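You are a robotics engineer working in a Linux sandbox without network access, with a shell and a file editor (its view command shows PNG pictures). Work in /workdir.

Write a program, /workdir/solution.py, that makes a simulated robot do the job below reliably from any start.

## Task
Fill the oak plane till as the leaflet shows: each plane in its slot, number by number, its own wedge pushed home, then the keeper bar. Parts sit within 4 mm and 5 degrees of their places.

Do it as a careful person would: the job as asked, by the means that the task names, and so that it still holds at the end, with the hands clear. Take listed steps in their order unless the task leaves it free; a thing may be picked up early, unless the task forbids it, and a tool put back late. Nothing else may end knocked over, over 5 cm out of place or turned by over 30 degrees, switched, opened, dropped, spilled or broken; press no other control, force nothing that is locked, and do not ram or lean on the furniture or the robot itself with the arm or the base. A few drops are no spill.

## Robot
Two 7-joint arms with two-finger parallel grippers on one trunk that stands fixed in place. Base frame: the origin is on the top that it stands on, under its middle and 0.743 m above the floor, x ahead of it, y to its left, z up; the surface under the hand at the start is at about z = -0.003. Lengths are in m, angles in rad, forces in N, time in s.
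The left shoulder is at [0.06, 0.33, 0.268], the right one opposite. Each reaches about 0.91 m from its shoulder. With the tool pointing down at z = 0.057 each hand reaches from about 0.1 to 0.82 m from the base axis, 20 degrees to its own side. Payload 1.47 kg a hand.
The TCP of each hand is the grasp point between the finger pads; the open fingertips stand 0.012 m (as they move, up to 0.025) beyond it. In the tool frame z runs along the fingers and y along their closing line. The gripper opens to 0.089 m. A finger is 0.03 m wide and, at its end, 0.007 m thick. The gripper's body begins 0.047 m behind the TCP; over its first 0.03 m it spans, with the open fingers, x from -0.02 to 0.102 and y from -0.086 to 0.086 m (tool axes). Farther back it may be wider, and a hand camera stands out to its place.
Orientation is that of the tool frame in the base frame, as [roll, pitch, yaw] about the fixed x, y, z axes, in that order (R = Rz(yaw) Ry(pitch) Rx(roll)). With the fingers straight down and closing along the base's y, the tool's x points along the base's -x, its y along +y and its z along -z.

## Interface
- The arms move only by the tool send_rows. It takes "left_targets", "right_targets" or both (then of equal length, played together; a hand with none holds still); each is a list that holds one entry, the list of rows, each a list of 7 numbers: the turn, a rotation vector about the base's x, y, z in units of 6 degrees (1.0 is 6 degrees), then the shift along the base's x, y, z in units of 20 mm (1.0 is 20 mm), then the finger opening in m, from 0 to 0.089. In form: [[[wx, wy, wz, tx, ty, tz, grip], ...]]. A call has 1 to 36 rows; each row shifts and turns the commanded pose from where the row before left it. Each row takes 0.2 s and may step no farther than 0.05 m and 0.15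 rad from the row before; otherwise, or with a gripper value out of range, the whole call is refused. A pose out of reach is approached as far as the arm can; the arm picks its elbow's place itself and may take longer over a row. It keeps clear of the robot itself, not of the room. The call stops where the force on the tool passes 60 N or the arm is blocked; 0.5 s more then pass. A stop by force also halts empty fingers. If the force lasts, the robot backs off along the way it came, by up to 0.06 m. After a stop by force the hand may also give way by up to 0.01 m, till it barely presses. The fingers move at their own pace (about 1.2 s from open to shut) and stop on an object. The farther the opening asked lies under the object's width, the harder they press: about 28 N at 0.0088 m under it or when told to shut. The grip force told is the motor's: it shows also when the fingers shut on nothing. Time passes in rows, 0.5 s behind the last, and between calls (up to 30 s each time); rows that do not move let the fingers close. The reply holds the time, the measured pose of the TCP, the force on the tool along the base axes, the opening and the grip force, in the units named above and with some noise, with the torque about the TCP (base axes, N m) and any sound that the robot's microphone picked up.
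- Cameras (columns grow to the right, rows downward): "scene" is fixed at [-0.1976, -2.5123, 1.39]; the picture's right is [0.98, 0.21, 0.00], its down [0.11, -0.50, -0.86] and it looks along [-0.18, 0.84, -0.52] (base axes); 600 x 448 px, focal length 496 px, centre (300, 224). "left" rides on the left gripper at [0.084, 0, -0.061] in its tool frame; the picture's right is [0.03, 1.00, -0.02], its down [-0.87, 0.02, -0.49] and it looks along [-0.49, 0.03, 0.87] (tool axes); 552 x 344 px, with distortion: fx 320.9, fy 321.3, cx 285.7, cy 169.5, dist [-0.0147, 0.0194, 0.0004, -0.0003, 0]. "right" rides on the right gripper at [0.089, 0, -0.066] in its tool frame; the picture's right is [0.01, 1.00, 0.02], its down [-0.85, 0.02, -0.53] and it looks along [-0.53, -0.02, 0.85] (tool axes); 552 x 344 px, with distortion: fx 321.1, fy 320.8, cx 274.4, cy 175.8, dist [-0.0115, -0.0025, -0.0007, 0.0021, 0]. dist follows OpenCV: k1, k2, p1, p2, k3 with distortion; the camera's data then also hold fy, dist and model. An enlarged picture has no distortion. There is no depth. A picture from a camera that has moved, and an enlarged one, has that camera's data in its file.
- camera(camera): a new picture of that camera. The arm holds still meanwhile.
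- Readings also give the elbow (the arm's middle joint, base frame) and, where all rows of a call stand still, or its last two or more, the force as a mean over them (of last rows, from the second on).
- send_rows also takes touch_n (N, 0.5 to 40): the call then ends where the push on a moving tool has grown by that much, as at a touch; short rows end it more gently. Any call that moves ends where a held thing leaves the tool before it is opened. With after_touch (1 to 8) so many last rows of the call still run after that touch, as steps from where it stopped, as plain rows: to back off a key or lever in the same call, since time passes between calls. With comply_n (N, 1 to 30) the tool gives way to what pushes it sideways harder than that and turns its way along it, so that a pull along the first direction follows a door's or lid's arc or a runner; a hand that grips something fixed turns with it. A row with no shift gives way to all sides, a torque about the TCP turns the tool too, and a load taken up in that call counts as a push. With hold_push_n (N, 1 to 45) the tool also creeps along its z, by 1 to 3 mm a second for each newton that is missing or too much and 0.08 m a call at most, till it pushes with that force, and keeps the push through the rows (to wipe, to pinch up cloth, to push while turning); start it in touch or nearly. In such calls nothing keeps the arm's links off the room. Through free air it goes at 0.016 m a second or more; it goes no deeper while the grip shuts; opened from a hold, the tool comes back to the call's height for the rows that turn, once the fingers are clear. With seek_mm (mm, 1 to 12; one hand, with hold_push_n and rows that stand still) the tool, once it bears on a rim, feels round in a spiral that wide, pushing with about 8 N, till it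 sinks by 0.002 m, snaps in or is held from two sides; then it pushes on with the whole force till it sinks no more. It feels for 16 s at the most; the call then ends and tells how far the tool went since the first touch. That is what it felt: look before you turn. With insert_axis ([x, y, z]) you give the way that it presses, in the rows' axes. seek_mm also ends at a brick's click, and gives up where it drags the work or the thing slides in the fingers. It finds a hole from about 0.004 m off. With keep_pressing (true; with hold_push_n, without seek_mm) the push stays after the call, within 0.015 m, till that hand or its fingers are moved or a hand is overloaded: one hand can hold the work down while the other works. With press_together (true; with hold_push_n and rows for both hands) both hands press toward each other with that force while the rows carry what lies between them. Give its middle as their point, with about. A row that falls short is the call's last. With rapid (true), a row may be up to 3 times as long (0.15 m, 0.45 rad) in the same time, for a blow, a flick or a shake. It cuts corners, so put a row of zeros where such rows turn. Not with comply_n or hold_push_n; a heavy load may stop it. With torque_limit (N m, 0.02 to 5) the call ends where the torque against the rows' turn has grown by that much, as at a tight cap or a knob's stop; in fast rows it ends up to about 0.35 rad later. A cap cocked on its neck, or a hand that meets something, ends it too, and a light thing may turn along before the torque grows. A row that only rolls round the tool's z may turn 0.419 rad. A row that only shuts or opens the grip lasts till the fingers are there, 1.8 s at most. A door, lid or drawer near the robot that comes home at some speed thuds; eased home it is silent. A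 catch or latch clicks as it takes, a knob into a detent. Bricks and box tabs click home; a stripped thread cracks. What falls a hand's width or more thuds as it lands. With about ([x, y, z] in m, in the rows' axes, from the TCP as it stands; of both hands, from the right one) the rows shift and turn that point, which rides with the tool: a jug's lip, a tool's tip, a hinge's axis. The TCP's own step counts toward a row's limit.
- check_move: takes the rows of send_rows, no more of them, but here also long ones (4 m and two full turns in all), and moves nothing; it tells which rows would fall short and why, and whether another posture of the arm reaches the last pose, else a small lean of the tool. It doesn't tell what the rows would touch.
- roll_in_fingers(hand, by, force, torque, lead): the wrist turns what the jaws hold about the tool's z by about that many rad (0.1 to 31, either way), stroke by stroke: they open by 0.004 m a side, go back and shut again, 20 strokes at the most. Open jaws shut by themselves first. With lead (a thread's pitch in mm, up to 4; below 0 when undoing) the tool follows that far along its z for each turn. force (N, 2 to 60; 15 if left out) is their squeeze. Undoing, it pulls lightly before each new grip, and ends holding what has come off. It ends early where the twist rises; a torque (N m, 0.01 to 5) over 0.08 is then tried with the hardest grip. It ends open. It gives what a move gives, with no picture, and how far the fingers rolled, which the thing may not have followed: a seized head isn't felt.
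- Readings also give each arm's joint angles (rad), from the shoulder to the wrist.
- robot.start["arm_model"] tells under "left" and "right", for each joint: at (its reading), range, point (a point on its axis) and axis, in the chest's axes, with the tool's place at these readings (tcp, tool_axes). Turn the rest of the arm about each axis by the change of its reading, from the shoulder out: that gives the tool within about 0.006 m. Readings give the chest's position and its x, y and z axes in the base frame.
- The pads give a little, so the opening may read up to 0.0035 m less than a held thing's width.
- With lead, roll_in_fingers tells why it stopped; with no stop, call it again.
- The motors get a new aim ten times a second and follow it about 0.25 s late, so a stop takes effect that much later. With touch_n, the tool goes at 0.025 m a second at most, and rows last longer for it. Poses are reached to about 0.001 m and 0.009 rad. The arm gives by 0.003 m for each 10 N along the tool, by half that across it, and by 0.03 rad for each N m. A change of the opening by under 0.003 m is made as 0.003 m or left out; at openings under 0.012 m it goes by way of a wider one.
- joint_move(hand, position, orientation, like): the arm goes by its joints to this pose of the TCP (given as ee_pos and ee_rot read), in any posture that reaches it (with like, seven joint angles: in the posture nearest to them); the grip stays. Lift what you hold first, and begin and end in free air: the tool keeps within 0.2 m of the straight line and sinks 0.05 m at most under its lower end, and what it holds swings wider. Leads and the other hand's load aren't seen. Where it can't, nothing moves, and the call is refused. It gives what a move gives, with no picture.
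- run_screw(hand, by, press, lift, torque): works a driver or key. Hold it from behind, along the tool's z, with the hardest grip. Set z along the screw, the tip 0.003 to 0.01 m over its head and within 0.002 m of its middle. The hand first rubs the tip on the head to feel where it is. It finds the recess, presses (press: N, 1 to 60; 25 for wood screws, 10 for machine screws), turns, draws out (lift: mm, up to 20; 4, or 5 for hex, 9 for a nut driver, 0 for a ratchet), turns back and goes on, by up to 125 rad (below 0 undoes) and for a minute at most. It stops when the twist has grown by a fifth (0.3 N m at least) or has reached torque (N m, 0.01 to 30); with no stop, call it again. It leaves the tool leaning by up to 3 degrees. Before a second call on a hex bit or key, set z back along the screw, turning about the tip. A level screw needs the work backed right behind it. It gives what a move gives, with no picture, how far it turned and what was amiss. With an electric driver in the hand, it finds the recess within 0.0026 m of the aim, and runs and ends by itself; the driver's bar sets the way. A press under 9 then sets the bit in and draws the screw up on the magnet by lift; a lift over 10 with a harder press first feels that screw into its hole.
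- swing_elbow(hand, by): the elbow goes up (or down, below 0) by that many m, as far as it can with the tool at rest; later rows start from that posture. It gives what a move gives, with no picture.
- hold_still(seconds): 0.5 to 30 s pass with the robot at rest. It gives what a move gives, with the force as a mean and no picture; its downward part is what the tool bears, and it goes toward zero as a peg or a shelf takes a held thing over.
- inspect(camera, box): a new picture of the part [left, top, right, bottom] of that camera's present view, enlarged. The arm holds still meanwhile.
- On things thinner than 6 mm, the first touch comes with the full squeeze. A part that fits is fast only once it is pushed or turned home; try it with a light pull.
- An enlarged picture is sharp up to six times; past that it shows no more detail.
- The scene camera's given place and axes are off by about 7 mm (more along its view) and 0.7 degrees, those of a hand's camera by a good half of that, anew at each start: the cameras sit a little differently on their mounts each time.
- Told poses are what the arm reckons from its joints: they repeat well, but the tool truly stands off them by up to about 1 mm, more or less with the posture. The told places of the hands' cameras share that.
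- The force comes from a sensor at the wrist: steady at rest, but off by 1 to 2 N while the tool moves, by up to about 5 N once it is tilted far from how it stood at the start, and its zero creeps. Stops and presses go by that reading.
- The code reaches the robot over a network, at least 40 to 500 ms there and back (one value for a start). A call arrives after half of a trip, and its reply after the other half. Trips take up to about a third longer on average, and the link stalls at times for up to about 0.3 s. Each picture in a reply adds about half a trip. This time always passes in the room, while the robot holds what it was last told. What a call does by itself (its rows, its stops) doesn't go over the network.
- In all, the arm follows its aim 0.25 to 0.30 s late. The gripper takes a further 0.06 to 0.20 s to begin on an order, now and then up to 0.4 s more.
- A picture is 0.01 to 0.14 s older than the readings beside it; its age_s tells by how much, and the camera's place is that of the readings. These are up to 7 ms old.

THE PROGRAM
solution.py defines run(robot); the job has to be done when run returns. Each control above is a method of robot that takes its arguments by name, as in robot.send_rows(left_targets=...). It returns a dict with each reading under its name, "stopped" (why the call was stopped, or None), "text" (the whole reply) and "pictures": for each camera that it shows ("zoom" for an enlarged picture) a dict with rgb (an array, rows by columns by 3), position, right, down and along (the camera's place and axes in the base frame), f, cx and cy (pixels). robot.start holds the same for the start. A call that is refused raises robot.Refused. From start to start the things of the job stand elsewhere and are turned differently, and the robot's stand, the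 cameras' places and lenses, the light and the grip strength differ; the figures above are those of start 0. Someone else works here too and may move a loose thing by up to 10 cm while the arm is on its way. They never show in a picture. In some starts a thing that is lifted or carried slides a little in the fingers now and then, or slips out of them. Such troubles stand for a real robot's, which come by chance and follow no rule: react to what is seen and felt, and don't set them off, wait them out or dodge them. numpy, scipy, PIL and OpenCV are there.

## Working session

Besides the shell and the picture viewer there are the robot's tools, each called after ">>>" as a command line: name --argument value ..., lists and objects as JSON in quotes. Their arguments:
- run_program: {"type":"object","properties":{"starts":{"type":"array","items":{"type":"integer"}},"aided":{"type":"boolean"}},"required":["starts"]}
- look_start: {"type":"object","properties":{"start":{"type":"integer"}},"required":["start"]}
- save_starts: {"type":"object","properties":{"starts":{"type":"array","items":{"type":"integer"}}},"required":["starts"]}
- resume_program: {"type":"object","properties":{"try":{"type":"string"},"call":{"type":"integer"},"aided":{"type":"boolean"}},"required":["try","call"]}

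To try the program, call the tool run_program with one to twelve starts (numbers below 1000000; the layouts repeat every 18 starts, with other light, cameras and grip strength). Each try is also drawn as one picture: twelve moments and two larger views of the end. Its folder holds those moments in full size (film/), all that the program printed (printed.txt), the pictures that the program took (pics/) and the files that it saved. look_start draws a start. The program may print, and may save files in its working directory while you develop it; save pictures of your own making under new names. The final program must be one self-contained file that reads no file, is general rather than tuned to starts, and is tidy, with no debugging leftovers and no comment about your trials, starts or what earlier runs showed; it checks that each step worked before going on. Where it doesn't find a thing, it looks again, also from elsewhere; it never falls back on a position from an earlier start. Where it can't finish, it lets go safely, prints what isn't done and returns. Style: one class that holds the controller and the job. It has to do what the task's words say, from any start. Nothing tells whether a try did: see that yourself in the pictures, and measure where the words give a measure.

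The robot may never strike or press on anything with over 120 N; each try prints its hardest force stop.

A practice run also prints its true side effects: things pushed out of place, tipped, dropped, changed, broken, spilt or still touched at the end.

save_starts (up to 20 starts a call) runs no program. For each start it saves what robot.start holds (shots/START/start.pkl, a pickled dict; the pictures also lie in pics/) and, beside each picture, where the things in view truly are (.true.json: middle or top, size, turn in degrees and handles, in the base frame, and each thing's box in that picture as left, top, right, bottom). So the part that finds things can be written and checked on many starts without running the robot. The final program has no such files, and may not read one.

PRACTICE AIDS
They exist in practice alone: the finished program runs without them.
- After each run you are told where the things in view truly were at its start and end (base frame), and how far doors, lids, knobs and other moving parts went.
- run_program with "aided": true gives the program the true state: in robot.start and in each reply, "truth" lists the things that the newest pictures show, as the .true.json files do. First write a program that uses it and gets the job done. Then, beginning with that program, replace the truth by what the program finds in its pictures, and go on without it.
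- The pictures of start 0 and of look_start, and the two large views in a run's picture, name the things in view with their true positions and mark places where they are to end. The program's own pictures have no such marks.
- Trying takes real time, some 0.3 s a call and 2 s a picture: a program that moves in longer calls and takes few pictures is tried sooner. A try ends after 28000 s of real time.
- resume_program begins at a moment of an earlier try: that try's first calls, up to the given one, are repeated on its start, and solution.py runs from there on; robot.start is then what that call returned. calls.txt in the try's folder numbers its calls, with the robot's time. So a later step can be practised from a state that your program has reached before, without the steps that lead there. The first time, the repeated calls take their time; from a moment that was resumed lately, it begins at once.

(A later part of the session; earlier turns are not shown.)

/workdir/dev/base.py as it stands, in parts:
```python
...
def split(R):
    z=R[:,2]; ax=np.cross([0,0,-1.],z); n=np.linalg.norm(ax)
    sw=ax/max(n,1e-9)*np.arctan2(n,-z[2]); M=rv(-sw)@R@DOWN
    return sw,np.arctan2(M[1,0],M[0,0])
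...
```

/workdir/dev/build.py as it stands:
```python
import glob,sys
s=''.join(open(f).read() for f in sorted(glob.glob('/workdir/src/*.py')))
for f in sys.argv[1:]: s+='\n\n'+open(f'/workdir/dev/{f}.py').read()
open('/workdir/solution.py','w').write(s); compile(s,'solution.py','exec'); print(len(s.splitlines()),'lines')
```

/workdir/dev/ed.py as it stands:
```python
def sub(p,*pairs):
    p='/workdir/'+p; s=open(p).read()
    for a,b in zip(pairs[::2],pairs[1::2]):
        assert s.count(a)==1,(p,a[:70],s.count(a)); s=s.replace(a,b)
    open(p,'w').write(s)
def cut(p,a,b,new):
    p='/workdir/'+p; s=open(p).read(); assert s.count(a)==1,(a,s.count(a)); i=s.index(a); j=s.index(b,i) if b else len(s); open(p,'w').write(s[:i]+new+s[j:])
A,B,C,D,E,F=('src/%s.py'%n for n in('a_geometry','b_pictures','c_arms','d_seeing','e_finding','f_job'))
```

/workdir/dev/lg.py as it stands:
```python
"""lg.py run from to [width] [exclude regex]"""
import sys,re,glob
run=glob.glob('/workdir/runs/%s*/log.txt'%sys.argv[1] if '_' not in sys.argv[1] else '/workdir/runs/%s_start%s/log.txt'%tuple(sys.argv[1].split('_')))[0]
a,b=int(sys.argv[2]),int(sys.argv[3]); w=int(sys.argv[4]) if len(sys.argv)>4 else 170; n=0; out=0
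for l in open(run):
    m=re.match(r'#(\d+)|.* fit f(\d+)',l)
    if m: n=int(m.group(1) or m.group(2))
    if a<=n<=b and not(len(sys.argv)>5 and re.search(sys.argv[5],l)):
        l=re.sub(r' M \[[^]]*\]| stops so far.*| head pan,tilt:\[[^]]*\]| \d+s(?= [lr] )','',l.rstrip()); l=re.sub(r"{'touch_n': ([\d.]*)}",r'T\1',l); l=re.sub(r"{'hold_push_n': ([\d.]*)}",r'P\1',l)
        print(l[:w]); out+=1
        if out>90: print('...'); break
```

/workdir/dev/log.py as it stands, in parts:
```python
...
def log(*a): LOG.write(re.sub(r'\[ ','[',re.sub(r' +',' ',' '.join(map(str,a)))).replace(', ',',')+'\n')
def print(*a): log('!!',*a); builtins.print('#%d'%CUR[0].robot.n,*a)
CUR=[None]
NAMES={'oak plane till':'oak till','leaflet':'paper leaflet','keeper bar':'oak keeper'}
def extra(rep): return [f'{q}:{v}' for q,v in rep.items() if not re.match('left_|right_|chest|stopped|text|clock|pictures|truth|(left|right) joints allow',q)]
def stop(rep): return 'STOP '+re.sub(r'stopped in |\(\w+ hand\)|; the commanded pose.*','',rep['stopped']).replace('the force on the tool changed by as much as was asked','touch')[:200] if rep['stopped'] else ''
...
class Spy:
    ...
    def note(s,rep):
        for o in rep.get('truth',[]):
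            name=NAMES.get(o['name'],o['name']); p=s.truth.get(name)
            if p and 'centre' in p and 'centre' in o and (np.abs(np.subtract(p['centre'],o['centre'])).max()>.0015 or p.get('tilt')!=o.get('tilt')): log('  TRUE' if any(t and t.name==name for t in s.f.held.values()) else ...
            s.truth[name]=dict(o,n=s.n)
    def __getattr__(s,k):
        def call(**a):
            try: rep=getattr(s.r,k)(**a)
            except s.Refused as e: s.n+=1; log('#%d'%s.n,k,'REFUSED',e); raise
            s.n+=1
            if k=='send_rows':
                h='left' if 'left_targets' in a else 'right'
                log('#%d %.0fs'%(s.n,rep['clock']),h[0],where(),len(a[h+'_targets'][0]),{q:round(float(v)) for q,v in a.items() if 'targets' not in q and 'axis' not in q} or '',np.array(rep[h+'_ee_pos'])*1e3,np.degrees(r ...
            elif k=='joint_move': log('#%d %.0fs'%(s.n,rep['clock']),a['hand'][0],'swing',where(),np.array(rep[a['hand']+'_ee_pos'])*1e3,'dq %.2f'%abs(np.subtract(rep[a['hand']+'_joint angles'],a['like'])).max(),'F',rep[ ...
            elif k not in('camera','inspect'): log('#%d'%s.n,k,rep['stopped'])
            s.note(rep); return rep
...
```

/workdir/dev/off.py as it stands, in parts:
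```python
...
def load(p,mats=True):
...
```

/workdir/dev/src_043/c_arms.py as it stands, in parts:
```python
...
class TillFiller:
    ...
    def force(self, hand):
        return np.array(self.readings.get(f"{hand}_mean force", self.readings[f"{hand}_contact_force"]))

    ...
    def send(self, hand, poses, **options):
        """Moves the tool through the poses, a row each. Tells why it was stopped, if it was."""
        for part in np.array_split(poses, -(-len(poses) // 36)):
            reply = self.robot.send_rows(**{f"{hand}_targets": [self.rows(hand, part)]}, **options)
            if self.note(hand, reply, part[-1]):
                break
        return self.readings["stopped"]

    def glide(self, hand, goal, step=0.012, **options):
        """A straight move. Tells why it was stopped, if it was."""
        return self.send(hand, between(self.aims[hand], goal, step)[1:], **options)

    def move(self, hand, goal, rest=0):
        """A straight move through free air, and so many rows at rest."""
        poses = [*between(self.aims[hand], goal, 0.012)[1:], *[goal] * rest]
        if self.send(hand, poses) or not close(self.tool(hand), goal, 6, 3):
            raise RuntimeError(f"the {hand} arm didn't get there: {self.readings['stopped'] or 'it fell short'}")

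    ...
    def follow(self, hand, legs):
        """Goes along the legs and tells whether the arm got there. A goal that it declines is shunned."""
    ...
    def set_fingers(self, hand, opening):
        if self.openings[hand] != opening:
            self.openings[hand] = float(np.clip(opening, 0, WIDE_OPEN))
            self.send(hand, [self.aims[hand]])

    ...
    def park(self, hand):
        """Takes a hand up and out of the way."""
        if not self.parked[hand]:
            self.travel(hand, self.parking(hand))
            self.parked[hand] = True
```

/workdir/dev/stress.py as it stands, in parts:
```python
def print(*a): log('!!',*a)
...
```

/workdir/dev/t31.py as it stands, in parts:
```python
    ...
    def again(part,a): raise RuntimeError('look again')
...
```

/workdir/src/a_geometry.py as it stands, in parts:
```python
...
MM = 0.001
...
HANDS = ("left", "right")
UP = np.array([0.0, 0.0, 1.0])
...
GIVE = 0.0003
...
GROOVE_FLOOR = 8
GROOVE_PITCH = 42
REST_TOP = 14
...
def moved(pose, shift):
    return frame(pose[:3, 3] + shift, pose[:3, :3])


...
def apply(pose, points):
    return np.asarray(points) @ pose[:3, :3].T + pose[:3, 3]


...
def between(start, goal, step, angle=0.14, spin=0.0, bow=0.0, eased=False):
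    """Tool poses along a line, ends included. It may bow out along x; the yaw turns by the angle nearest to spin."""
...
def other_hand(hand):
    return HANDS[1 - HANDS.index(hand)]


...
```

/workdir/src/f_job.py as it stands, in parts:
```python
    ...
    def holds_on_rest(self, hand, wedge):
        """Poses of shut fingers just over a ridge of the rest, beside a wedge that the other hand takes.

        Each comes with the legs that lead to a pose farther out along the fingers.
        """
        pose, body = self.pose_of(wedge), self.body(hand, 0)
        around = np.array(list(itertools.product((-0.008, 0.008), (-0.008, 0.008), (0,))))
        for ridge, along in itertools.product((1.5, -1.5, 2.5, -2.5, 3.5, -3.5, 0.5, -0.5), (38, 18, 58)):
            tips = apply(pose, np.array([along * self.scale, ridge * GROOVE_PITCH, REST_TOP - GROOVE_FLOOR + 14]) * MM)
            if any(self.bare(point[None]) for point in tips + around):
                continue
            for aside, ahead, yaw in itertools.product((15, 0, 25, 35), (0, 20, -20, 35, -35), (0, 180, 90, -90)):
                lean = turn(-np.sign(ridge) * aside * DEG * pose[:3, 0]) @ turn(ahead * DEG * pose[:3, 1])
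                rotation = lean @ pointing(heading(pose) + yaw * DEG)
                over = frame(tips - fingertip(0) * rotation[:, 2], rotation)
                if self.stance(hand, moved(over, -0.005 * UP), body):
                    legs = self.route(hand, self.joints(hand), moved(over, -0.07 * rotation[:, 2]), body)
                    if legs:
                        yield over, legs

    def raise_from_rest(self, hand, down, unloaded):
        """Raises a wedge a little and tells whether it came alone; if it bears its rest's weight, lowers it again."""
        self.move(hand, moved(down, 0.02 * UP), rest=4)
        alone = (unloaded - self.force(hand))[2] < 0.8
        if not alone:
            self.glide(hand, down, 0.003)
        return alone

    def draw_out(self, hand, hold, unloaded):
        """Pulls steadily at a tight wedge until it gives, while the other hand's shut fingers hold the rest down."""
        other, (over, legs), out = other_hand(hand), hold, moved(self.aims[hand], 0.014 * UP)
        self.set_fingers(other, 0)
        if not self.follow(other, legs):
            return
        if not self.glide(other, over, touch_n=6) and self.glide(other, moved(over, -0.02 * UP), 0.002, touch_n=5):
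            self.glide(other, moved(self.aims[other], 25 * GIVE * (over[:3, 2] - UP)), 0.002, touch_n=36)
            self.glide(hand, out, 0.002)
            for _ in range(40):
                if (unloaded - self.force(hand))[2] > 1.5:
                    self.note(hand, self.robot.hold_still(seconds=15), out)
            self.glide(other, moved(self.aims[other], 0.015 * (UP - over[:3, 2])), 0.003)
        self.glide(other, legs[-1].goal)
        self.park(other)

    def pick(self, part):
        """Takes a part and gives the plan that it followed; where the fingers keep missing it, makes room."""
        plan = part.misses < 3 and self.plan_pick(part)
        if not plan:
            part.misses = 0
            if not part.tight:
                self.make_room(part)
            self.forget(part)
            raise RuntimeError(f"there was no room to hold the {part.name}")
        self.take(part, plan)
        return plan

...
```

```bash
cd /workdir && python3 - <<'EOF'
import json,glob
for s in (5,13):
    seen={}
    for p in glob.glob(f'shots/{s}/pics/*.true.json'):
        d=json.load(open(p)); d=d if isinstance(d,list) else d.get('things',d)
        for o in d: seen[o['name']]=o
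    import pickle
    for p in glob.glob(f'data/{s}/r4.pkl'):
        seen.update(pickle.load(open(p,'rb'))['truth'])
    for n,o in seen.items():
        if 'wedge' in n or 'till' in n: print(s,n,o.get('centre'),o.get('size'),o.get('yaw'))
EOF
ls runs/043_start23/film | head -20; grep -E "^ *(33[0-9]|340) " runs/043_start23/calls.txt | cut -c1-200 | head -12; grep -E "draw_out|hold_still|raise_from|sticks" runs/030_start5/log.txt runs/041_start13/log.txt runs/042_start13/log.txt | grep -vE "raise_from_rest.* F \[[-0-9.]+,[-0-9.]+,-?0\." | cut -c1-170 | sed 's/M \[.*//; s/runs.//; s/.log.txt//' | uniq -f1 -c | tail -50
```

```text
5 black wedge [0.33, -0.309, 0.019] [0.129, 0.009, 0.025] -177.0
5 orange wedge [0.425, -0.261, 0.011] [0.129, 0.01, 0.025] 92.0
5 cream wedge [0.467, -0.367, 0.011] [0.129, 0.012, 0.025] 164.0
5 red wedge [0.328, -0.268, 0.019] [0.129, 0.014, 0.025] -177.0
5 brown wedge [0.326, -0.227, 0.019] [0.129, 0.015, 0.025] -177.0
5 oak plane till [0.309, 0.007, 0.059] [0.3, 0.249, 0.121] -87.0
5 wedge rest [0.325, -0.268, 0.005] [0.201, 0.119, 0.013] -87.0
13 black wedge [0.305, -0.343, 0.014] [0.128, 0.009, 0.025] -173.0
13 orange wedge [0.291, -0.221, 0.014] [0.128, 0.01, 0.025] -173.0
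13 cream wedge [0.42, -0.358, 0.005] [0.128, 0.012, 0.025] 81.0
13 red wedge [0.295, -0.262, 0.014] [0.128, 0.013, 0.025] -173.0
13 brown wedge [0.3, -0.302, 0.014] [0.128, 0.015, 0.025] -173.0
13 oak plane till [0.335, -0.014, 0.053] [0.299, 0.248, 0.12] -95.0
13 wedge rest [0.298, -0.303, 0.0] [0.198, 0.129, 0.014] -83.0
00_0s.png
01_48s.png
02_110s.png
03_156s.png
04_223s.png
05_361s.png
06_497s.png
07_827s.png
08_1026s.png
09_1213s.png
10_1509s.png
11_1759s.png
330 644.5 s send_rows
331 646.6 s send_rows
332 662.2 s hold_still
333 677.9 s hold_still
334 693.5 s hold_still
335 709.1 s hold_still
336 724.7 s hold_still
337 740.4 s hold_still
338 756.0 s hold_still
339 771.7 s hold_still
340 774.3 s send_rows
      1 030_start5:#387 859s l set_fingers<draw_out 1 [271. 495.3 479.7] [179.9 0.1 80.1] F [0.3,0.0,-0.2] 
      1 030_start5:#388 863s l swing swing_to<draw_out [384.9 -221.7 300.2] dq 0.02 F [0.3,-0.2,-0.2] g 0.0 
      1 030_start5:#389 866s l draw_out<pick 7 [384.4 -222. 118.9] [164.1 19.5 -2.7] F [0.6,0.0,-0.1] 
      1 030_start5:#390 870s l draw_out<pick 6 {'touch_n': 6} [360.5 -240.6 54.9] [164.1 19.5 -2.7] F [0.3,0.0,0.0] 
      1 030_start5:#391 873s l draw_out<pick 10 {'touch_n': 5} [361. -240.5 39.5] [164.1 19. -2.7] F [0.3,0.1,0.2] 
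      1 030_start5:#392 875s l draw_out<pick 6 [361.7 -241.2 39.1] [163.8 18.8 -2.8] F [-4.7,8.4,18.7] 
      1 030_start5:#393 876s r draw_out<pick 4 [296.9 -272.2 47.7] [179.6 0.9 -178. ] F [3.7,-4.2,-6.6] 
      1 030_start5:#394 878s r draw_out<pick 4 [297.4 -272.2 49.8] [179.6 0.8 -178. ] F [4.8,-4.0,-8.9] 
      1 030_start5:#395 880s r draw_out<pick 4 [297.2 -272. 53.7] [179.6 1. -178.2] F [6.9,-3.5,-9.4] 
      1 030_start5:#396 881s r draw_out<pick 4 [297.7 -271.8 56.2] [179.5 1.1 -178.2] F [7.2,-4.1,-9.0] 
      1 030_start5:#397 883s r draw_out<pick 4 [298.1 -271.7 58.8] [179.5 1.1 -178.3] F [7.5,-3.8,-9.8] 
      1 030_start5:#398 885s r draw_out<pick 4 [298.3 -271.9 63.2] [179.6 1.4 -178.3] F [7.2,-4.2,-8.3] 
      1 030_start5:#399 886s r draw_out<pick 4 [298.3 -272.1 65.7] [179.5 1.4 -178.4] F [8.8,-1.6,-9.8] 
      1 030_start5:#400 888s r draw_out<pick 4 [298.6 -271.2 68.9] [179.6 1.5 -178.3] F [7.3,-1.8,-8.7] 
      1 030_start5:#401 890s l draw_out<pick 9 [361. -240.2 53. ] [164. 19. -2.7] F [0.7,-0.3,-0.3] 
      1 030_start5:#402 892s l draw_out<pick 6 [384.2 -221.9 117.2] [164.1 19.5 -2.6] F [0.5,-0.2,-0.6] 
      1 030_start5:#440 1000s r raise_from_rest<pick 6 [445.7 -251.7 64. ] [-179.7 -50. -29.7] F [-0.2,-0.5,-1.7] 
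      1 030_start5:#441 1002s r raise_from_rest<pick 7 [446.1 -252.5 44.3] [-179.8 -50. -29.7] F [0.2,-0.6,-1.8] 
      1 030_start5:!! Trouble: the red wedge sticks in its rest.
      1 041_start13:#311 680s r raise_from_rest<pick 6 [254.7 -308. 58.1] [-179.9 10.1 6.7] F [0.6,-0.4,-1.9] 
      1 041_start13:#312 683s r raise_from_rest<pick 7 [255. -308.2 38.4] [-179.9 10. 6.7] F [-0.4,-0.4,2.5] 
      1 041_start13:!! Trouble: the brown wedge sticks in its rest.
      1 041_start13:#321 715s l set_fingers<draw_out 1 [270.2 428.9 480.1] [-180. 0. 79.9] F [0.2,0.1,0.4] 
      1 041_start13:#322 719s l swing swing_to<draw_out [201.4 -206.4 84.4] dq 0.04 F [0.0,-0.9,-0.3] g 0.0 head pan,tilt:[0.052,1.058]
      1 041_start13:#323 722s l draw_out<pick 6 {'touch_n': 6} [245.5 -234.8 38.1] [-145.2 -34.8 -83.2] F [0.0,-1.0,-0.2] 
      1 041_start13:#324 724s l draw_out<pick 11 {'touch_n': 5} [245.5 -235.1 33.1] [-145. -34.9 -83.3] F [-0.4,-0.7,0.4] 
      1 041_start13:#325 727s l draw_out<pick 7 {'touch_n': 36} [246.7 -238.7 32.7] [-144.8 -35.2 -83.5] F [-6.8,9.5,21.5] 
      1 041_start13:#326 729s r draw_out<pick 7 [291.5 -305.2 52.6] [179.4 9.7 6. ] F [5.4,-7.0,-10.6] 
     14 041_start13:#327 hold_still None
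      1 041_start13:#341 953s l draw_out<pick 10 [241.5 -232. 45.9] [-145. -34.9 -83.4] F [0.1,-0.9,-0.4] 
      1 041_start13:#342 955s l draw_out<pick 6 [201.4 -205.4 82.9] [-145. -34.9 -83.4] F [-0.4,-0.7,0.2] 
      1 042_start13:#603 1532s r raise_from_rest<pick 6 [459. -378.7 49.6] [179.8 -50. 90.4] F [0.5,-1.1,-1.1] 
      1 042_start13:#680 1678s r raise_from_rest<pick 6 [460.7 -378.4 50.9] [180. -40.2 88.6] F [0.8,-0.7,-1.2] 
      1 042_start13:#757 1823s r raise_from_rest<pick 6 [461.8 -374.1 49.2] [-179.9 -49.9 90.3] F [0.1,-0.9,-1.1] 
      1 042_start13:#820 1930s r raise_from_rest<pick 6 [251.1 -268.4 58.1] [-179.9 -10.2 -173.8] F [0.2,-0.3,-1.0] 
      1 042_start13:#843 1974s r raise_from_rest<pick 6 [243.7 -254.6 63.9] [-179.9 10.1 13.2] F [0.3,0.2,-1.1] 
      1 042_start13:#860 2012s r raise_from_rest<pick 6 [459.4 -377.8 48.9] [179.7 -50. 90.7] F [0.4,-1.0,-1.1] 
      1 042_start13:#898 2080s r raise_from_rest<pick 6 [254.9 -308.9 58.5] [180. 10. 6.7] F [-0.1,-0.1,-3.3] 
      1 042_start13:#899 2082s r raise_from_rest<pick 7 [255.4 -309. 39.5] [180. 9.9 6.7] F [0.4,-0.2,-2.5] 
      1 042_start13:!! Trouble: the brown wedge sticks in its rest.
      1 042_start13:#908 2108s l set_fingers<draw_out 1 [270.5 429. 480. ] [180. 0.2 80.1] F [-0.2,0.3,1.1] 
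      1 042_start13:#909 2112s l swing swing_to<draw_out [224.1 -205.3 85.7] dq 0.04 F [-0.5,-0.8,0.2] g 0.0 head pan,tilt:[0.052,1.058] stops so far:1,the hardest a
      1 042_start13:#910 2116s l draw_out<pick 6 {'touch_n': 6} [268.7 -232.9 39.4] [-145.1 -35.1 -83.3] F [0.2,-0.7,0.6] 
      1 042_start13:#911 2118s l draw_out<pick 11 {'touch_n': 5} [269. -233.7 32.9] [-145.1 -35.1 -83.3] F [-0.3,-0.9,1.1] 
      1 042_start13:#912 2120s l draw_out<pick 7 {'touch_n': 36} [269.9 -236.7 32.9] [-144.8 -35.3 -83.4] F [-7.0,9.9,22.0] 
      1 042_start13:#913 2122s r draw_out<pick 7 [290.9 -305.5 49.8] [179.7 9.7 5.9] F [4.9,-2.2,-12.4] 
     14 042_start13:#914 hold_still None
      1 042_start13:#928 2347s l draw_out<pick 10 [263.3 -229.9 45.1] [-145.1 -35.1 -83.3] F [-0.1,-0.6,0.2] 
      1 042_start13:#929 2349s l draw_out<pick 6 [224.4 -204. 85.4] [-145. -34.8 -83.5] F [0.1,-1.2,0.6] 
      1 042_start13:#949 2398s r raise_from_rest<pick 6 [460.1 -378.7 49.1] [-179.9 -50. 89.4] F [0.7,-0.3,-1.3] 
```

```bash
cd /workdir/dev && cat > e63.py <<'EOF'
from ed import *
sub(F,'''            tips = apply(pose, np.array([along * self.scale, ridge * GROOVE_PITCH, REST_TOP - GROOVE_FLOOR + 14]) * MM)
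''','''            tips = np.r_[apply(pose, [along * self.unit, ridge * GROOVE_PITCH * MM, 0])[:2], self.top + 2 * REST_TOP * MM]
''')
cut(F,'    def raise_from_rest(self, hand, down, unloaded):','    def pick(self, part):','''    def raise_from_rest(self, hand, down, unloaded):
        """Raises a wedge a little and tells whether it came alone; if it bears its rest's weight, lowers it again."""
        self.move(hand, moved(self.aims[hand], 0.02 * UP), rest=4)
        alone = (unloaded - self.force(hand))[2] < 0.8
        if not alone:
            self.glide(hand, down, 0.002, touch_n=7)
        return alone

    def draw_out(self, hand, hold, unloaded):
        """Pulls steadily at a tight wedge until it gives, while the other hand's shut fingers hold the rest down."""
        other, (over, legs), down = other_hand(hand), hold, self.aims[hand]
        self.set_fingers(other, 0)
        if not self.follow(other, legs):
            return
        if not self.glide(other, over, touch_n=6) and self.glide(other, moved(over, -0.022 * UP), 0.002, touch_n=5):
            self.glide(other, moved(self.aims[other], 18 * GIVE * (over[:3, 2] - UP)), 0.002, touch_n=36)
            for out in (moved(down, lift * UP) for lift in (0.014, 0.022)):
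                self.send(hand, [*between(self.aims[hand], out, 0.002)[1:], out, out, out])
                for _ in range(30):
                    if (unloaded - self.force(hand))[2] > 1.5:
                        self.note(hand, self.robot.hold_still(seconds=15), out)
            self.glide(other, moved(self.aims[other], 0.015 * (UP - over[:3, 2])), 0.003)
        self.glide(other, legs[-1].goal)
        self.park(other)

''')
sub('dev/log.py',"""            elif k not in('camera','inspect'):""","""            elif k=='hold_still': log('#%d hold'%s.n,*[x for h in HANDS for x in (h[0],np.array(rep[h+'_ee_pos'])*1e3,rep.get(h+'_mean force',rep[h+'_contact_force']),'g %.1f'%(rep[h+'_gripper_width']*1e3))],stop(rep))
            elif k not in('camera','inspect'):""")
EOF
python3 e63.py; cd ..; printf "043_start23 301 2\n" >> dev/resume.txt; python3 dev/build.py log resume
```

```text
2251 lines
```

>>> resume_program --try "043_start23" --call 301 --aided true

```text
start 23: the program ran to its end; ended at 1543 s after 228 calls; force stops 0; side effects: none; picture: runs/046_start23/film.png
truly, at the start (base frame, m): black plane middle [0.275, 0.498, 0.035], turned 169.0 degrees; black wedge middle [0.33, -0.309, 0.019], turned -177.0 degrees; orange plane middle [0.278, 0.201, 0.035], turned 173.0 degrees; orange wedge middle [0.425, -0.261, 0.011], turned 92.0 degrees; cream plane middle [0.303, 0.358, 0.035], turned 178.0 degrees; cream wedge middle [0.467, -0.367, 0.011], turned 164.0 degrees; red plane middle [0.37, 0.417, 0.035], turned -177.0 degrees; red wedge middle [0.328, -0.268, 0.019], turned -177.0 degrees; brown plane middle [0.328, 0.288, 0.035], turned 178.0 degrees; brown wedge middle [0.326, -0.227, 0.019], turned -177.0 degrees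; keeper bar middle [0.257, -0.546, 0.006], turned -179.0 degrees; leaflet middle [0.596, 0.011, 0.131], turned -91.0 degrees; oak plane till middle [0.309, 0.006, 0.059], turned -87.0 degrees
truly, at the end (base frame, m): black plane middle [0.308, 0.123, 0.058], turned -177.0 degrees; black wedge middle [0.296, 0.123, 0.099], turned -178.0 degrees; orange plane middle [0.311, 0.076, 0.058], turned -177.0 degrees; orange wedge middle [0.298, 0.075, 0.099], turned -178.0 degrees; cream plane middle [0.313, 0.024, 0.058], turned -177.0 degrees; cream wedge middle [0.3, 0.023, 0.099], turned -178.0 degrees; red plane middle [0.316, -0.035, 0.058], turned -177.0 degrees; red wedge middle [0.303, -0.036, 0.099], turned -177.0 degrees; brown plane middle [0.319, -0.099, 0.058], turned -177.0 degrees; brown wedge middle [0.307, -0.1, 0.099], turned -177.0 degrees; keeper bar middle [0.257, -0.546, 0.006], turned -179.0 degrees; oak plane till middle [0.309, 0.007, 0.059], turned -87.0 degrees; wedge rest middle [0.338, -0.266, 0.005], turned -87.0 degrees; leaflet middle [0.596, 0.011, 0.131], turned -91.0 degrees
['043_start23', '301', '2']
#314 Trouble: the red wedge sticks in its rest.
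#360 Trouble: the red wedge sticks in its rest.
#453 Trouble: the brown wedge sticks in its rest.
missing ['oak keeper'] calls 529
```

```bash
cd /workdir && python3 dev/lg.py 046_23 301 600 140 'reg |swing|go<|fit |close_on|let_go|push<|line_up|enter<|set_fingers|take<pick [0-9]' | head -120
```

```text
 grip left (4,10,13,3,0) open 13 cost 4.8
#311 l raise_from_rest<take 6 [277.2 -269.7 63.9] [-179.9 -9.9 2.4] F [-0.1,0.5,-2.3] g 13.6 23
 TRUE red wedge [0.327,-0.268,0.039] -178.0 0 [0.026,0.051] by [-1. 0. 20.]
 MOVED brown wedge [0.326,-0.226,0.036] -178.0 3 [0.021,0.052] by [0. 1. 17.]
 MOVED wedge rest [0.324,-0.268,0.023] -88.0 3 [0.013,0.032] by [-1. 0. 18.]
#312 l raise_from_rest<take 10 T7 [277.3 -270.5 45.5] [-180. -10.5 2.4] F [0.0,0.2,1.1] g 13.6 24
 TRUE red wedge [0.328,-0.268,0.022] -178.0 2 [0.007,0.036] by [1. 0. -17.]
 MOVED brown wedge [0.326,-0.227,0.019] -178.0 1 [0.006,0.033] by [0. -1. -17.]
 MOVED wedge rest [0.326,-0.269,0.006] -88.0 1 [-0.001,0.013] by [2. -1. -17.]
 MOVED brown wedge [0.326,-0.227,0.019] -178.0 0 [0.006,0.031] by [0. 0. 0.]
 MOVED wedge rest [0.326,-0.268,0.005] -88.0 0 [-0.001,0.012] by [0. 1. -1.]
!! Trouble: the red wedge sticks in its rest.
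== red wedge 1 #314
 grip right (38,-40,13,3,0) open 14 cost 8.0
#325 l draw_out<take 20 [276. 144.6 386.5] [-169.3 -16.2 -51.2] F [-0.3,0.0,0.4] g 0.0 19
#326 l draw_out<take 19 [280.6 -185.4 299.1] [-162. 33.7 -167.1] F [-0.4,0.6,0.4] g 0.0 20
#327 l draw_out<take 16 [280.7 -186. 100.9] [-162. 33.7 -167.1] F [-0.3,0.6,0.3] g 0.0 19
#328 l draw_out<take 6 T6 [322.4 -200.4 47.4] [-162. 33.7 -167.1] F [-0.4,0.7,0.2] g 0.0 19
#329 l draw_out<take 12 T5 [321.8 -201. 40.7] [-162. 33.7 -167.1] F [-0.4,0.9,0.8] g 0.0 20 STOP row 6 : touch
#330 l draw_out<take 6 T36 [323.1 -202.8 40.7] [-161.7 33.8 -167.1] F [-4.1,7.3,16.7] g 0.0 19
 TRUE red wedge [0.329,-0.269,0.021] -178.0 2 [0.006,0.036] by [1. -2. 0.]
 MOVED brown wedge [0.328,-0.227,0.019] -178.0 0 [0.006,0.031] by [2. -1. 0.]
 MOVED wedge rest [0.327,-0.269,0.005] -88.0 0 [-0.001,0.012] by [1. -2. 0.]
#331 r draw_out<take 10 [324.4 -269.3 57.3] [179.5 39.4 2.2] F [3.4,-4.4,-11.1] g 14.0 24
 TRUE red wedge [0.328,-0.27,0.031] -179.0 6 [0.016,0.047] by [-1. -1. 10.]
 MOVED brown wedge [0.327,-0.229,0.024] -179.0 6 [0.011,0.038] by [-1. -2. 5.]
 MOVED wedge rest [0.326,-0.271,0.015] -89.0 6 [-0.001,0.032] by [-1. -2. 10.]
#332 hold l [323.5 -204.6 43.8] [-3.81,6.32,21.81] g 0.0 r [324.1 -269.4 57.6] [2.96,-4.68,-10.6] g 14.0
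 MOVED brown wedge [0.327,-0.229,0.024] -179.0 5 [0.011,0.037] by [0. 0. 0.]
 MOVED wedge rest [0.326,-0.271,0.015] -89.0 5 [-0.001,0.031] by [0. 0. 0.]
#333 hold l [323.5 -204.8 43.5] [-3.7,5.67,21.16] g 0.0 r [323.8 -269.5 57.7] [2.36,-5.14,-9.73] g 14.0
#334 hold l [323.3 -204.7 43.2] [-3.49,5.09,20.35] g 0.0 r [323.5 -269.5 57.8] [1.72,-5.5,-9.13] g 14.0
 TRUE red wedge [0.327,-0.27,0.032] -179.0 7 [0.013,0.051] by [0. 0. 0.]
 MOVED brown wedge [0.328,-0.229,0.023] -179.0 4 [0.01,0.036] by [1. 0. -1.]
 MOVED wedge rest [0.326,-0.271,0.013] -89.0 4 [-0.001,0.027] by [0. 0. -1.]
#335 hold l [324.1 -204.5 42.4] [-3.06,4.76,19.48] g 0.0 r [323.3 -269.5 58. ] [1.33,-5.43,-8.61] g 14.0
 TRUE red wedge [0.327,-0.27,0.032] -179.0 8 [0.011,0.054] by [0. 0. 0.]
 MOVED brown wedge [0.328,-0.229,0.022] -179.0 3 [0.009,0.035] by [0. 0. -1.]
 MOVED wedge rest [0.326,-0.271,0.011] -89.0 3 [-0.001,0.024] by [0. 0. -2.]
#336 hold l [324.6 -204.3 41.9] [-2.54,4.43,18.48] g 0.0 r [323.3 -269.5 57.8] [0.91,-5.4,-8.03] g 13.6
 TRUE red wedge [0.326,-0.27,0.033] -179.0 10 [0.009,0.056] by [-1. 0. 1.]
 MOVED brown wedge [0.329,-0.229,0.021] -179.0 2 [0.008,0.034] by [1. 0. -1.]
 MOVED wedge rest [0.327,-0.271,0.01] -89.0 2 [-0.001,0.021] by [1. 0. -1.]
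#337 hold l [326. -203.3 40.5] [-1.6,4.05,16.76] g 0.0 r [322.6 -269.2 58.9] [0.06,-5.38,-6.8] g 13.6
 TRUE red wedge [0.326,-0.27,0.034] -179.0 17 [0.004,0.065] by [0. 0. 1.]
 MOVED brown wedge [0.33,-0.228,0.019] -179.0 0 [0.006,0.031] by [1. 1. -2.]
 MOVED wedge rest [0.329,-0.27,0.005] -89.0 0 [-0.001,0.012] by [2. 1. -5.]
#338 hold l [326.2 -203.3 40.5] [-0.82,3.96,15.43] g 0.0 r [322.8 -269.2 59.4] [-1.45,-5.2,-2.81] g 13.6
#339 hold l [326.2 -203.3 40.5] [-0.75,3.98,15.37] g 0.0 r [322.9 -269.2 59.6] [-1.6,-5.16,-1.66] g 13.6
 TRUE red wedge [0.326,-0.269,0.035] -179.0 18 [0.004,0.066] by [0. 0. 0.]
#340 hold l [326.2 -203.3 40.5] [-0.75,3.94,15.32] g 0.0 r [323. -269.2 59.8] [-1.63,-5.16,-1.1] g 13.6
#341 r draw_out<take 8 [323.3 -268.1 65.7] [179.7 39.8 2.6] F [-2.0,-5.3,-7.6] g 13.6 24
 TRUE red wedge [0.326,-0.268,0.041] -177.0 20 [0.008,0.075] by [0. 1. 6.]
 MOVED brown wedge [0.331,-0.228,0.021] -178.0 2 [0.008,0.034] by [1. 0. 2.]
 MOVED wedge rest [0.33,-0.27,0.01] -88.0 3 [-0.001,0.021] by [1. -1. 5.]
#342 hold l [328.9 -202.3 40.4] [0.85,4.52,16.38] g 0.0 r [323.3 -268.3 66.9] [-2.33,-5.92,-5.87] g 13.6
 TRUE red wedge [0.326,-0.268,0.043] -177.0 27 [0.003,0.083] by [0. 0. 2.]
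 MOVED brown wedge [0.334,-0.227,0.019] -177.0 0 [0.006,0.031] by [3. 1. -2.]
 MOVED wedge rest [0.333,-0.268,0.005] -87.0 0 [-0.001,0.012] by [3. 2. -5.]
#343 hold l [329. -202.2 40.4] [1.52,4.87,15.71] g 0.0 r [323.6 -268.3 67.7] [-2.52,-5.89,-3.56] g 13.6
#344 hold l [329. -202.2 40.4] [1.62,4.97,15.77] g 0.0 r [323.8 -268.3 67.9] [-2.3,-5.78,-2.63] g 13.6
 TRUE red wedge [0.326,-0.268,0.044] -177.0 28 [0.003,0.085] by [0. 0. 0.]
#345 hold l [329. -202.2 40.4] [1.68,5.01,15.82] g 0.0 r [324. -268.2 68.1] [-2.1,-5.7,-2.14] g 13.6
#346 hold l [329. -202.2 40.4] [1.72,4.99,15.83] g 0.0 r [324.3 -268.3 68.1] [-1.91,-5.7,-1.84] g 13.6
#347 hold l [329. -202.2 40.4] [1.72,4.97,15.8] g 0.0 r [324.5 -268.3 68.2] [-1.64,-5.67,-1.63] g 13.6
 TRUE red wedge [0.327,-0.268,0.044] -177.0 27 [0.004,0.085] by [0. 0. 0.]
#348 hold l [329. -202.3 40.4] [1.7,4.93,15.74] g 0.0 r [324.7 -268.3 68.3] [-1.48,-5.66,-1.47] g 13.6
#349 hold l [329. -202.3 40.4] [1.7,4.88,15.74] g 0.0 r [324.8 -268.2 68.4] [-1.31,-5.61,-1.34] g 13.6
#350 hold l [329. -202.3 40.4] [1.67,4.81,15.74] g 0.0 r [324.6 -268. 68.4] [-1.14,-5.59,-1.15] g 13.6
#351 hold l [328.9 -202.3 40.4] [1.7,4.78,15.77] g 0.0 r [324.7 -268. 68.5] [-0.98,-5.6,-1.08] g 13.6
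#352 l draw_out<take 10 [316.3 -198.5 58.1] [-162. 33.7 -167.1] F [-0.1,0.4,0.5] g 0.0 19
 TRUE red wedge [0.328,-0.266,0.045] -177.0 28 [0.004,0.086] by [1. 2. 0.]
 MOVED brown wedge [0.335,-0.224,0.019] -177.0 0 [0.006,0.031] by [1. 3. 0.]
 MOVED wedge rest [0.335,-0.266,0.005] -87.0 0 [-0.001,0.012] by [1. 2. 0.]
#353 l draw_out<take 5 [279.5 -186.3 100. ] [-161.9 33.7 -167.1] F [-0.1,0.5,0.2] g 0.0 20
#357 r raise_from_rest<take 6 [325.6 -265.8 89.2] [-179.9 39.7 2.8] F [0.2,-0.6,-2.3] g 13.6 24
 TRUE red wedge [0.328,-0.266,0.065] -177.0 28 [0.025,0.106] by [0. 0. 20.]
 MOVED brown wedge [0.335,-0.224,0.038] -177.0 1 [0.024,0.052] by [0. 0. 19.]
 MOVED wedge rest [0.334,-0.266,0.025] -87.0 1 [0.017,0.033] by [-1. 0. 20.]
#358 r raise_from_rest<take 22 T7 [325.5 -266. 70.6] [-179.9 39.7 2.8] F [0.0,-0.7,-2.2] g 13.6 24 STOP row 13 : touch
 TRUE red wedge [0.328,-0.266,0.047] -177.0 30 [0.004,0.09] by [0. 0. -18.]
 MOVED brown wedge [0.336,-0.224,0.019] -177.0 0 [0.006,0.031] by [1. 0. -19.]
 MOVED wedge rest [0.336,-0.266,0.006] -87.0 0 [-0.001,0.013] by [2. 0. -19.]
!! Trouble: the red wedge sticks in its rest.
== red wedge 2 #362
 grip left (38,0,13,0,0) open 14 cost 4.0
#374 r draw_out<take 7 [322.8 -383.3 105. ] [-179.8 35.2 -86.9] F [-0.2,0.6,0.0] g 0.0 19
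#375 r draw_out<take 6 T6 [320.7 -342.9 46.6] [-179.9 35.2 -87. ] F [-0.2,0.6,0.0] g 0.0 19
#376 r draw_out<take 11 T5 [321.1 -343.2 40.5] [-179.8 35.1 -87. ] F [-0.3,0.4,0.6] g 0.0 19 STOP row 5 : touch
#377 r draw_out<take 6 T36 [322.2 -343. 40.4] [-179.8 35.1 -86.9] F [-6.9,-0.3,29.7] g 0.0 18
#378 l draw_out<take 10 [314.9 -265.8 73. ] [179.6 0.2 -176.8] F [-0.2,-2.4,-11.6] g 13.6 24
...
```

```bash
cd /workdir && python3 dev/lg.py 046_23 362 600 140 'reg |swing|go<|till|plane|in_hand|let_go|push<|line_up|enter<|set_fingers|take<pick [0-9]|MOVED brown|close_on<take [89]' | awk '/hold l/{n++; if(n%3!=1) next} {print}' | head -70; python3 dev/lg.py 046_23 453 600 140 'reg |swing|go<|till|plane|in_hand|let_go|push<|line_up|enter<|set_fingers|take<pick [0-9]|MOVED brown|close_on<take [89]' | awk '/hold l/{n++; if(n%3!=1) next} {print}' | head -40
```

```text
== red wedge 2 #362
 grip left (38,0,13,0,0) open 14 cost 4.0
 fit f0368_red_wedge take share 0.61 of 63 change [0.1 -0.1 -0. 0. -0. 0.7] ERR [0.5 0. -2.6] 0.4
#370 l close_on<take 4 T6 [317.7 -266.7 66.9] [179.9 0.4 -176.7] F [-0.1,0.2,0.5] g 28.1 0
#374 r draw_out<take 7 [322.8 -383.3 105. ] [-179.8 35.2 -86.9] F [-0.2,0.6,0.0] g 0.0 19
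#375 r draw_out<take 6 T6 [320.7 -342.9 46.6] [-179.9 35.2 -87. ] F [-0.2,0.6,0.0] g 0.0 19
#376 r draw_out<take 11 T5 [321.1 -343.2 40.5] [-179.8 35.1 -87. ] F [-0.3,0.4,0.6] g 0.0 19 STOP row 5 : touch
#377 r draw_out<take 6 T36 [322.2 -343. 40.4] [-179.8 35.1 -86.9] F [-6.9,-0.3,29.7] g 0.0 18
#378 l draw_out<take 10 [314.9 -265.8 73. ] [179.6 0.2 -176.8] F [-0.2,-2.4,-11.6] g 13.6 24
 TRUE red wedge [0.325,-0.265,0.053] -177.0 38 [0.003,0.102] by [-4. 1. 6.]
#379 hold l [314.2 -266.8 76.6] [-2.78,-0.46,-8.71] g 13.6 r [325.2 -342.6 40.2] [-0.25,3.14,29.54] g 0.0
 TRUE red wedge [0.324,-0.266,0.056] -177.0 43 [0.003,0.109] by [-1. -1. 3.]
 MOVED wedge rest [0.341,-0.265,0.005] -87.0 0 [-0.001,0.012] by [3. -1. -1.]
 TRUE red wedge [0.325,-0.266,0.057] -177.0 44 [0.004,0.111] by [1. 0. 1.]
#382 hold l [314.5 -266.9 79.1] [-3.0,0.79,-5.02] g 13.6 r [325.3 -342.7 40.2] [0.41,2.7,28.85] g 0.0
#385 hold l [315.7 -267. 80.5] [-2.39,1.22,-2.89] g 13.6 r [325.3 -342.7 40.2] [0.47,2.62,28.69] g 0.0
#388 hold l [317.6 -266.5 80.8] [-1.46,0.59,-0.29] g 13.6 r [325.3 -342.7 40.2] [0.58,2.64,28.59] g 0.0
 TRUE red wedge [0.328,-0.266,0.06] -178.0 44 [0.006,0.114] by [2. 0. 0.]
#389 l draw_out<take 8 [317.6 -266.5 88.7] [179.9 0.4 -176.7] F [-0.1,0.1,0.2] g 13.6 24
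 TRUE red wedge [0.328,-0.266,0.068] -177.0 44 [0.014,0.121] by [0. 0. 8.]
#390 r draw_out<take 10 [321.2 -349.2 58.3] [-180. 34.9 -87. ] F [0.0,0.7,-0.1] g 0.0 19
 MOVED wedge rest [0.337,-0.266,0.005] -87.0 0 [-0.001,0.012] by [-4. -1. 0.]
#391 r draw_out<take 5 [322.6 -383.2 102.9] [-179.9 34.9 -86.9] F [-0.2,0.8,-0.3] g 0.0 19
#394 l raise_from_rest<take 6 [318.1 -266.8 108.7] [179.9 0.4 -176.7] F [-0.1,0.2,-0.1] g 13.6 24
 TRUE red wedge [0.328,-0.266,0.088] -177.0 44 [0.034,0.141] by [0. 0. 21.]
 TRUE red wedge [0.328,-0.266,0.085] -177.0 44 [0.032,0.139] by [0. 0. -3.]
 TRUE red wedge [0.328,-0.266,0.138] -177.0 44 [0.084,0.191] by [0. 0. 53.]
 TRUE red wedge [0.337,0.205,0.138] -135.0 43 [0.084,0.191] by [9. 471. 0.]
 TRUE red wedge [0.34,0.198,0.137] -179.0 43 [0.084,0.19] by [3. -7. -1.]
 TRUE red wedge [0.54,0.36,0.137] -150.0 44 [0.084,0.19] by [200. 162. 0.]
 TRUE red wedge [0.539,0.359,0.057] -150.0 44 [0.004,0.11] by [-1. -1. -80.]
#401 l set_down<fetch 14 T6 [531.2 354.1 65.4] [180. 0. -150.1] F [-0.1,0.2,0.2] g 13.6 24 STOP row 6 : touch
 TRUE red wedge [0.54,0.359,0.044] -150.0 39 [-0.006,0.095] by [1. 0. -13.]
 MOVED red wedge [0.558,0.371,0.011] -149.0 0 [-0.001,0.023] by [18. 12. -33.]
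 grip left (4,40,13,3,0) open 14 cost 2.0
 fit f0406_red_wedge take share 0.64 of 57 change [7.9 0.7 -0.1 -0. -0. 1. ] ERR [-13.1 0.3 0. ] -0.0
#408 l close_on<take 4 T6 [498.8 335. 37. ] [179.8 -39.8 31.2] F [0.2,0.2,0.2] g 27.6 0
#410 l raise_from_rest<take 6 [498. 335.2 56.8] [179.9 -39.8 31.2] F [0.2,0.2,0.0] g 13.6 24
 TRUE red wedge [0.558,0.372,0.031] -149.0 0 [0.018,0.043] by [0. 1. 20.]
 TRUE red wedge [0.558,0.372,0.051] -149.0 0 [0.039,0.064] by [0. 0. 20.]
 TRUE red wedge [0.557,0.371,0.193] -149.0 0 [0.181,0.206] by [-1. -1. 142.]
 TRUE red wedge [0.268,-0.036,0.17] -177.0 55 [0.111,0.23] by [-289. -407. -23.]
 TRUE red wedge [0.264,-0.038,0.161] -177.0 55 [0.101,0.221] by [-4. -2. -9.]
 TRUE red wedge [0.272,-0.037,0.15] -177.0 55 [0.09,0.21] by [8. 1. -11.]
 TRUE red wedge [0.273,-0.038,0.146] -177.0 55 [0.086,0.206] by [1. -1. -4.]
 TRUE red wedge [0.279,-0.037,0.133] -177.0 55 [0.073,0.192] by [6. 1. -13.]
 TRUE red wedge [0.289,-0.036,0.12] -178.0 54 [0.061,0.18] by [10. 1. -13.]
 TRUE red wedge [0.297,-0.036,0.108] -177.0 54 [0.049,0.167] by [8. 0. -12.]
 TRUE red wedge [0.3,-0.036,0.104] -177.0 54 [0.044,0.163] by [3. 0. -4.]
 TRUE red wedge [0.302,-0.036,0.101] -178.0 55 [0.041,0.161] by [1. 0. -2.]
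 fit f0440_red_wedge seat share 0.76 of 47 change [0.4 -0. 0.1 -0. -0.1 0. ] ERR [1.4 0.4 0.3] -0.2
 off place [0.4 -0. 0.1 -0. -0.1 0. ]
== brown wedge 0 #440
 grip left (4,10,13,3,0) open 14 cost 4.7
 fit f0446_brown_wedge take share 0.66 of 49 change [-0.5 1.3 0.1 0. 0. -0.5] ERR [-12.5 0.8 0.7] -0.5
#448 l close_on<take 4 T6 [275.2 -227.2 44.1] [-179.9 -10. 2.4] F [0.1,0.0,0.5] g 28.4 0
#450 l raise_from_rest<take 6 [275. -226.7 64.5] [-179.8 -9.8 2.4] F [0.0,-0.1,-1.8] g 15.2 24
 TRUE brown wedge [0.337,-0.224,0.039] -178.0 0 [0.026,0.051] by [-1. 0. 20.]
 MOVED wedge rest [0.337,-0.265,0.025] -88.0 1 [0.016,0.033] by [0. 1. 20.]
#451 l raise_from_rest<take 11 T7 [275.2 -226.6 44.9] [179.8 -10.2 2.5] F [0.0,0.2,-1.1] g 15.2 23
 TRUE brown wedge [0.338,-0.224,0.019] -178.0 0 [0.007,0.032] by [1. 0. -20.]
 MOVED wedge rest [0.337,-0.265,0.006] -88.0 0 [-0.001,0.013] by [0. 0. -19.]
!! Trouble: the brown wedge sticks in its rest.
== brown wedge 1 #453
 grip left (38,0,13,0,0) open 14 cost 4.0
 fit f0459_brown_wedge take share 0.76 of 49 change [10.2 -0.4 0.3 -0. 0. -0.1] ERR [-1.3 0.7 1.7] -0.5
#461 l close_on<take 4 T6 [324.3 -225.1 43.6] [-179.6 0.2 -177.4] F [0.2,-0.2,0.5] g 29.1 0
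#465 r draw_out<take 7 [319.4 -342. 104.6] [180. 35.2 -87.5] F [0.0,0.8,0.0] g 0.0 19
#466 r draw_out<take 6 T6 [318. -301.9 46.7] [179.9 35.1 -87.4] F [-0.4,0.7,-0.2] g 0.0 19
#467 r draw_out<take 11 T5 [317.5 -302. 40.7] [180. 35.1 -87.4] F [-0.3,0.6,0.3] g 0.0 18 STOP row 5 : touch
!! Trouble: the brown wedge sticks in its rest.
== brown wedge 1 #453
 grip left (38,0,13,0,0) open 14 cost 4.0
 fit f0459_brown_wedge take share 0.76 of 49 change [10.2 -0.4 0.3 -0. 0. -0.1] ERR [-1.3 0.7 1.7] -0.5
#461 l close_on<take 4 T6 [324.3 -225.1 43.6] [-179.6 0.2 -177.4] F [0.2,-0.2,0.5] g 29.1 0
#465 r draw_out<take 7 [319.4 -342. 104.6] [180. 35.2 -87.5] F [0.0,0.8,0.0] g 0.0 19
#466 r draw_out<take 6 T6 [318. -301.9 46.7] [179.9 35.1 -87.4] F [-0.4,0.7,-0.2] g 0.0 19
#467 r draw_out<take 11 T5 [317.5 -302. 40.7] [180. 35.1 -87.4] F [-0.3,0.6,0.3] g 0.0 18 STOP row 5 : touch
#468 r draw_out<take 6 T36 [319. -301.5 40.4] [-180. 35.1 -87.3] F [-7.6,-1.2,30.0] g 0.0 18
#469 l draw_out<take 10 [324.3 -222.6 46.6] [180. 0.4 -177.1] F [3.7,-4.2,-15.1] g 15.2 24
 TRUE brown wedge [0.337,-0.222,0.022] -177.0 2 [0.007,0.037] by [-2. 2. 3.]
 MOVED wedge rest [0.338,-0.263,0.005] -87.0 0 [-0.001,0.012] by [0. 3. 0.]
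#470 hold l [324.7 -225.1 57.1] [0.04,0.59,-5.91] g 15.2 r [321.5 -301.4 40.3] [-2.96,1.29,27.68] g 0.0
 TRUE brown wedge [0.338,-0.225,0.032] -177.0 11 [0.008,0.057] by [1. -3. 10.]
 MOVED wedge rest [0.341,-0.265,0.005] -87.0 0 [-0.001,0.012] by [3. -2. 0.]
#473 l draw_out<take 7 [322. -225. 64.5] [-179.8 0. -177.6] F [-2.2,0.7,-2.5] g 15.2 24
 TRUE brown wedge [0.336,-0.225,0.039] -177.0 18 [0.008,0.071] by [-2. 0. 6.]
#474 hold l [324. -225.2 65.6] [-0.98,0.47,-0.82] g 15.2 r [321.8 -301.4 40.3] [-1.51,0.94,26.74] g 0.0
 TRUE brown wedge [0.338,-0.225,0.041] -177.0 18 [0.009,0.073] by [2. 0. 2.]
#475 r draw_out<take 10 [317.5 -308.2 57.3] [-180. 35.1 -87.4] F [0.1,0.3,-0.1] g 0.0 19
 MOVED wedge rest [0.338,-0.266,0.005] -87.0 0 [-0.001,0.012] by [-4. -1. 0.]
#476 r draw_out<take 5 [318.6 -341.8 104.4] [-180. 35.1 -87.4] F [0.0,0.5,-0.2] g 0.0 20
#479 l raise_from_rest<take 6 [324.4 -224.8 85.8] [-179.6 0.2 -177.4] F [-0.1,0.0,0.1] g 15.2 24
 TRUE brown wedge [0.338,-0.224,0.061] -177.0 18 [0.028,0.093] by [0. 1. 20.]
 TRUE brown wedge [0.338,-0.224,0.058] -177.0 18 [0.026,0.09] by [0. 0. -3.]
 TRUE brown wedge [0.338,-0.225,0.134] -177.0 18 [0.102,0.166] by [0. -1. 76.]
 TRUE brown wedge [0.34,0.207,0.134] -137.0 18 [0.102,0.166] by [2. 432. 0.]
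 TRUE brown wedge [0.343,0.198,0.135] -179.0 18 [0.103,0.167] by [3. -9. 1.]
 TRUE brown wedge [0.541,0.361,0.134] -150.0 18 [0.102,0.166] by [198. 163. -1.]
 TRUE brown wedge [0.542,0.362,0.055] -150.0 18 [0.022,0.087] by [1. 1. -79.]
#486 l set_down<fetch 14 T6 [531.6 354.8 45.1] [180. 0.1 -149.7] F [0.2,-0.2,0.3] g 15.2 24 STOP row 11 : touch
 TRUE brown wedge [0.543,0.362,0.02] -150.0 10 [-0.003,0.043] by [1. 0. -35.]
 grip left (4,40,13,3,0) open 14 cost 2.0
 fit f0494_brown_wedge take share 0.81 of 44 change [5.6 1.5 -0. 0. 0. 0.9] ERR [0.2 -0. 0.1] -0.1
#496 l close_on<take 4 T6 [496.2 335.7 37.2] [-179.6 -40.2 30.9] F [0.4,0.0,0.5] g 28.8 0
#498 l raise_from_rest<take 6 [496. 335.5 57.2] [-179.8 -39.8 31. ] F [0.2,0.0,0.0] g 15.2 24
 TRUE brown wedge [0.544,0.364,0.031] -149.0 0 [0.018,0.043] by [0. 0. 20.]
 TRUE brown wedge [0.544,0.365,0.051] -149.0 0 [0.038,0.063] by [0. 1. 20.]
 TRUE brown wedge [0.543,0.364,0.219] -149.0 0 [0.207,0.232] by [-1. -1. 168.]
 TRUE brown wedge [0.264,-0.101,0.184] -177.0 55 [0.124,0.244] by [-279. -465. -35.]
```

```bash
cd /workdir; python3 - <<'EOF'
import glob,re,numpy as np,collections
R=collections.defaultdict(list)
for p in glob.glob('runs/0[34]*/log.txt'):
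    for l in open(p):
        m=re.search(r'fit (f\d+_\w+?_(\w+)) (take|pick|in_hand) share ([\d.]+) of (\d+) change \[(.*?)\] ?(ERR \[(.*?)\])?',l)
        if m:
            e=np.array(m[8].split(),float) if m[8] else None
            R[m[2],m[3]=='in_hand'].append(float(m[4]))
            if e is not None and abs(e[:2]).max()>4.5 and float(m[4])>.5: print(p[5:-8],l.strip()[:140])
for k,v in R.items(): print(k,len(v),np.percentile(v,[2,5,10,25,50]).round(2))
EOF
```

```text
042_start2 fit f0410_cream_wedge pick share 0.71 of 37 change [7.1 11.1 -1.8 0. 0. 0.2] ERR [-14.7 63.3 14.4] 3.9
042_start2 fit f0428_cream_wedge pick share 0.73 of 47 change [-2.6 -11.8 0.5 0. 0. 0.3] ERR [-24.8 66.3 3.9] 3.0
042_start2 fit f0445_cream_wedge pick share 0.76 of 37 change [-2.4 -10.8 0.3 0. 0. 0.3] ERR [-24.2 65.3 4.1] 3.4
042_start2 fit f0463_cream_wedge pick share 0.69 of 56 change [-2. -1.2 -0.2 -0. -0. -0.2] ERR [-23.2 55.8 4.2] 3.9
038_start11 fit f0403_orange_wedge pick share 0.60 of 39 change [2.2 5.9 -0.1 0. 0. -0.6] ERR [2.8 5.7 8.1] 8.4
038_start11 fit f0496_orange_wedge pick share 0.75 of 39 change [4.8 17.1 0. 0. 0. -6.9] ERR [2.4 16.8 8.1] 0.8
046_start23 fit f0406_red_wedge take share 0.64 of 57 change [7.9 0.7 -0.1 -0. -0. 1. ] ERR [-13.1 0.3 0. ] -0.0
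046_start23 fit f0446_brown_wedge take share 0.66 of 49 change [-0.5 1.3 0.1 0. 0. -0.5] ERR [-12.5 0.8 0.7] -0.5
('plane', False) 200 [0.71 0.73 0.74 0.76 0.78]
('plane', True) 137 [0.71 0.73 0.75 0.76 0.79]
('wedge', False) 282 [0.65 0.68 0.75 0.81 0.85]
('wedge', True) 328 [0.71 0.73 0.75 0.78 0.81]
('keeper', False) 34 [0.86 0.87 0.87 0.89 0.91]
('keeper', True) 28 [0.77 0.8  0.82 0.86 0.87]
```

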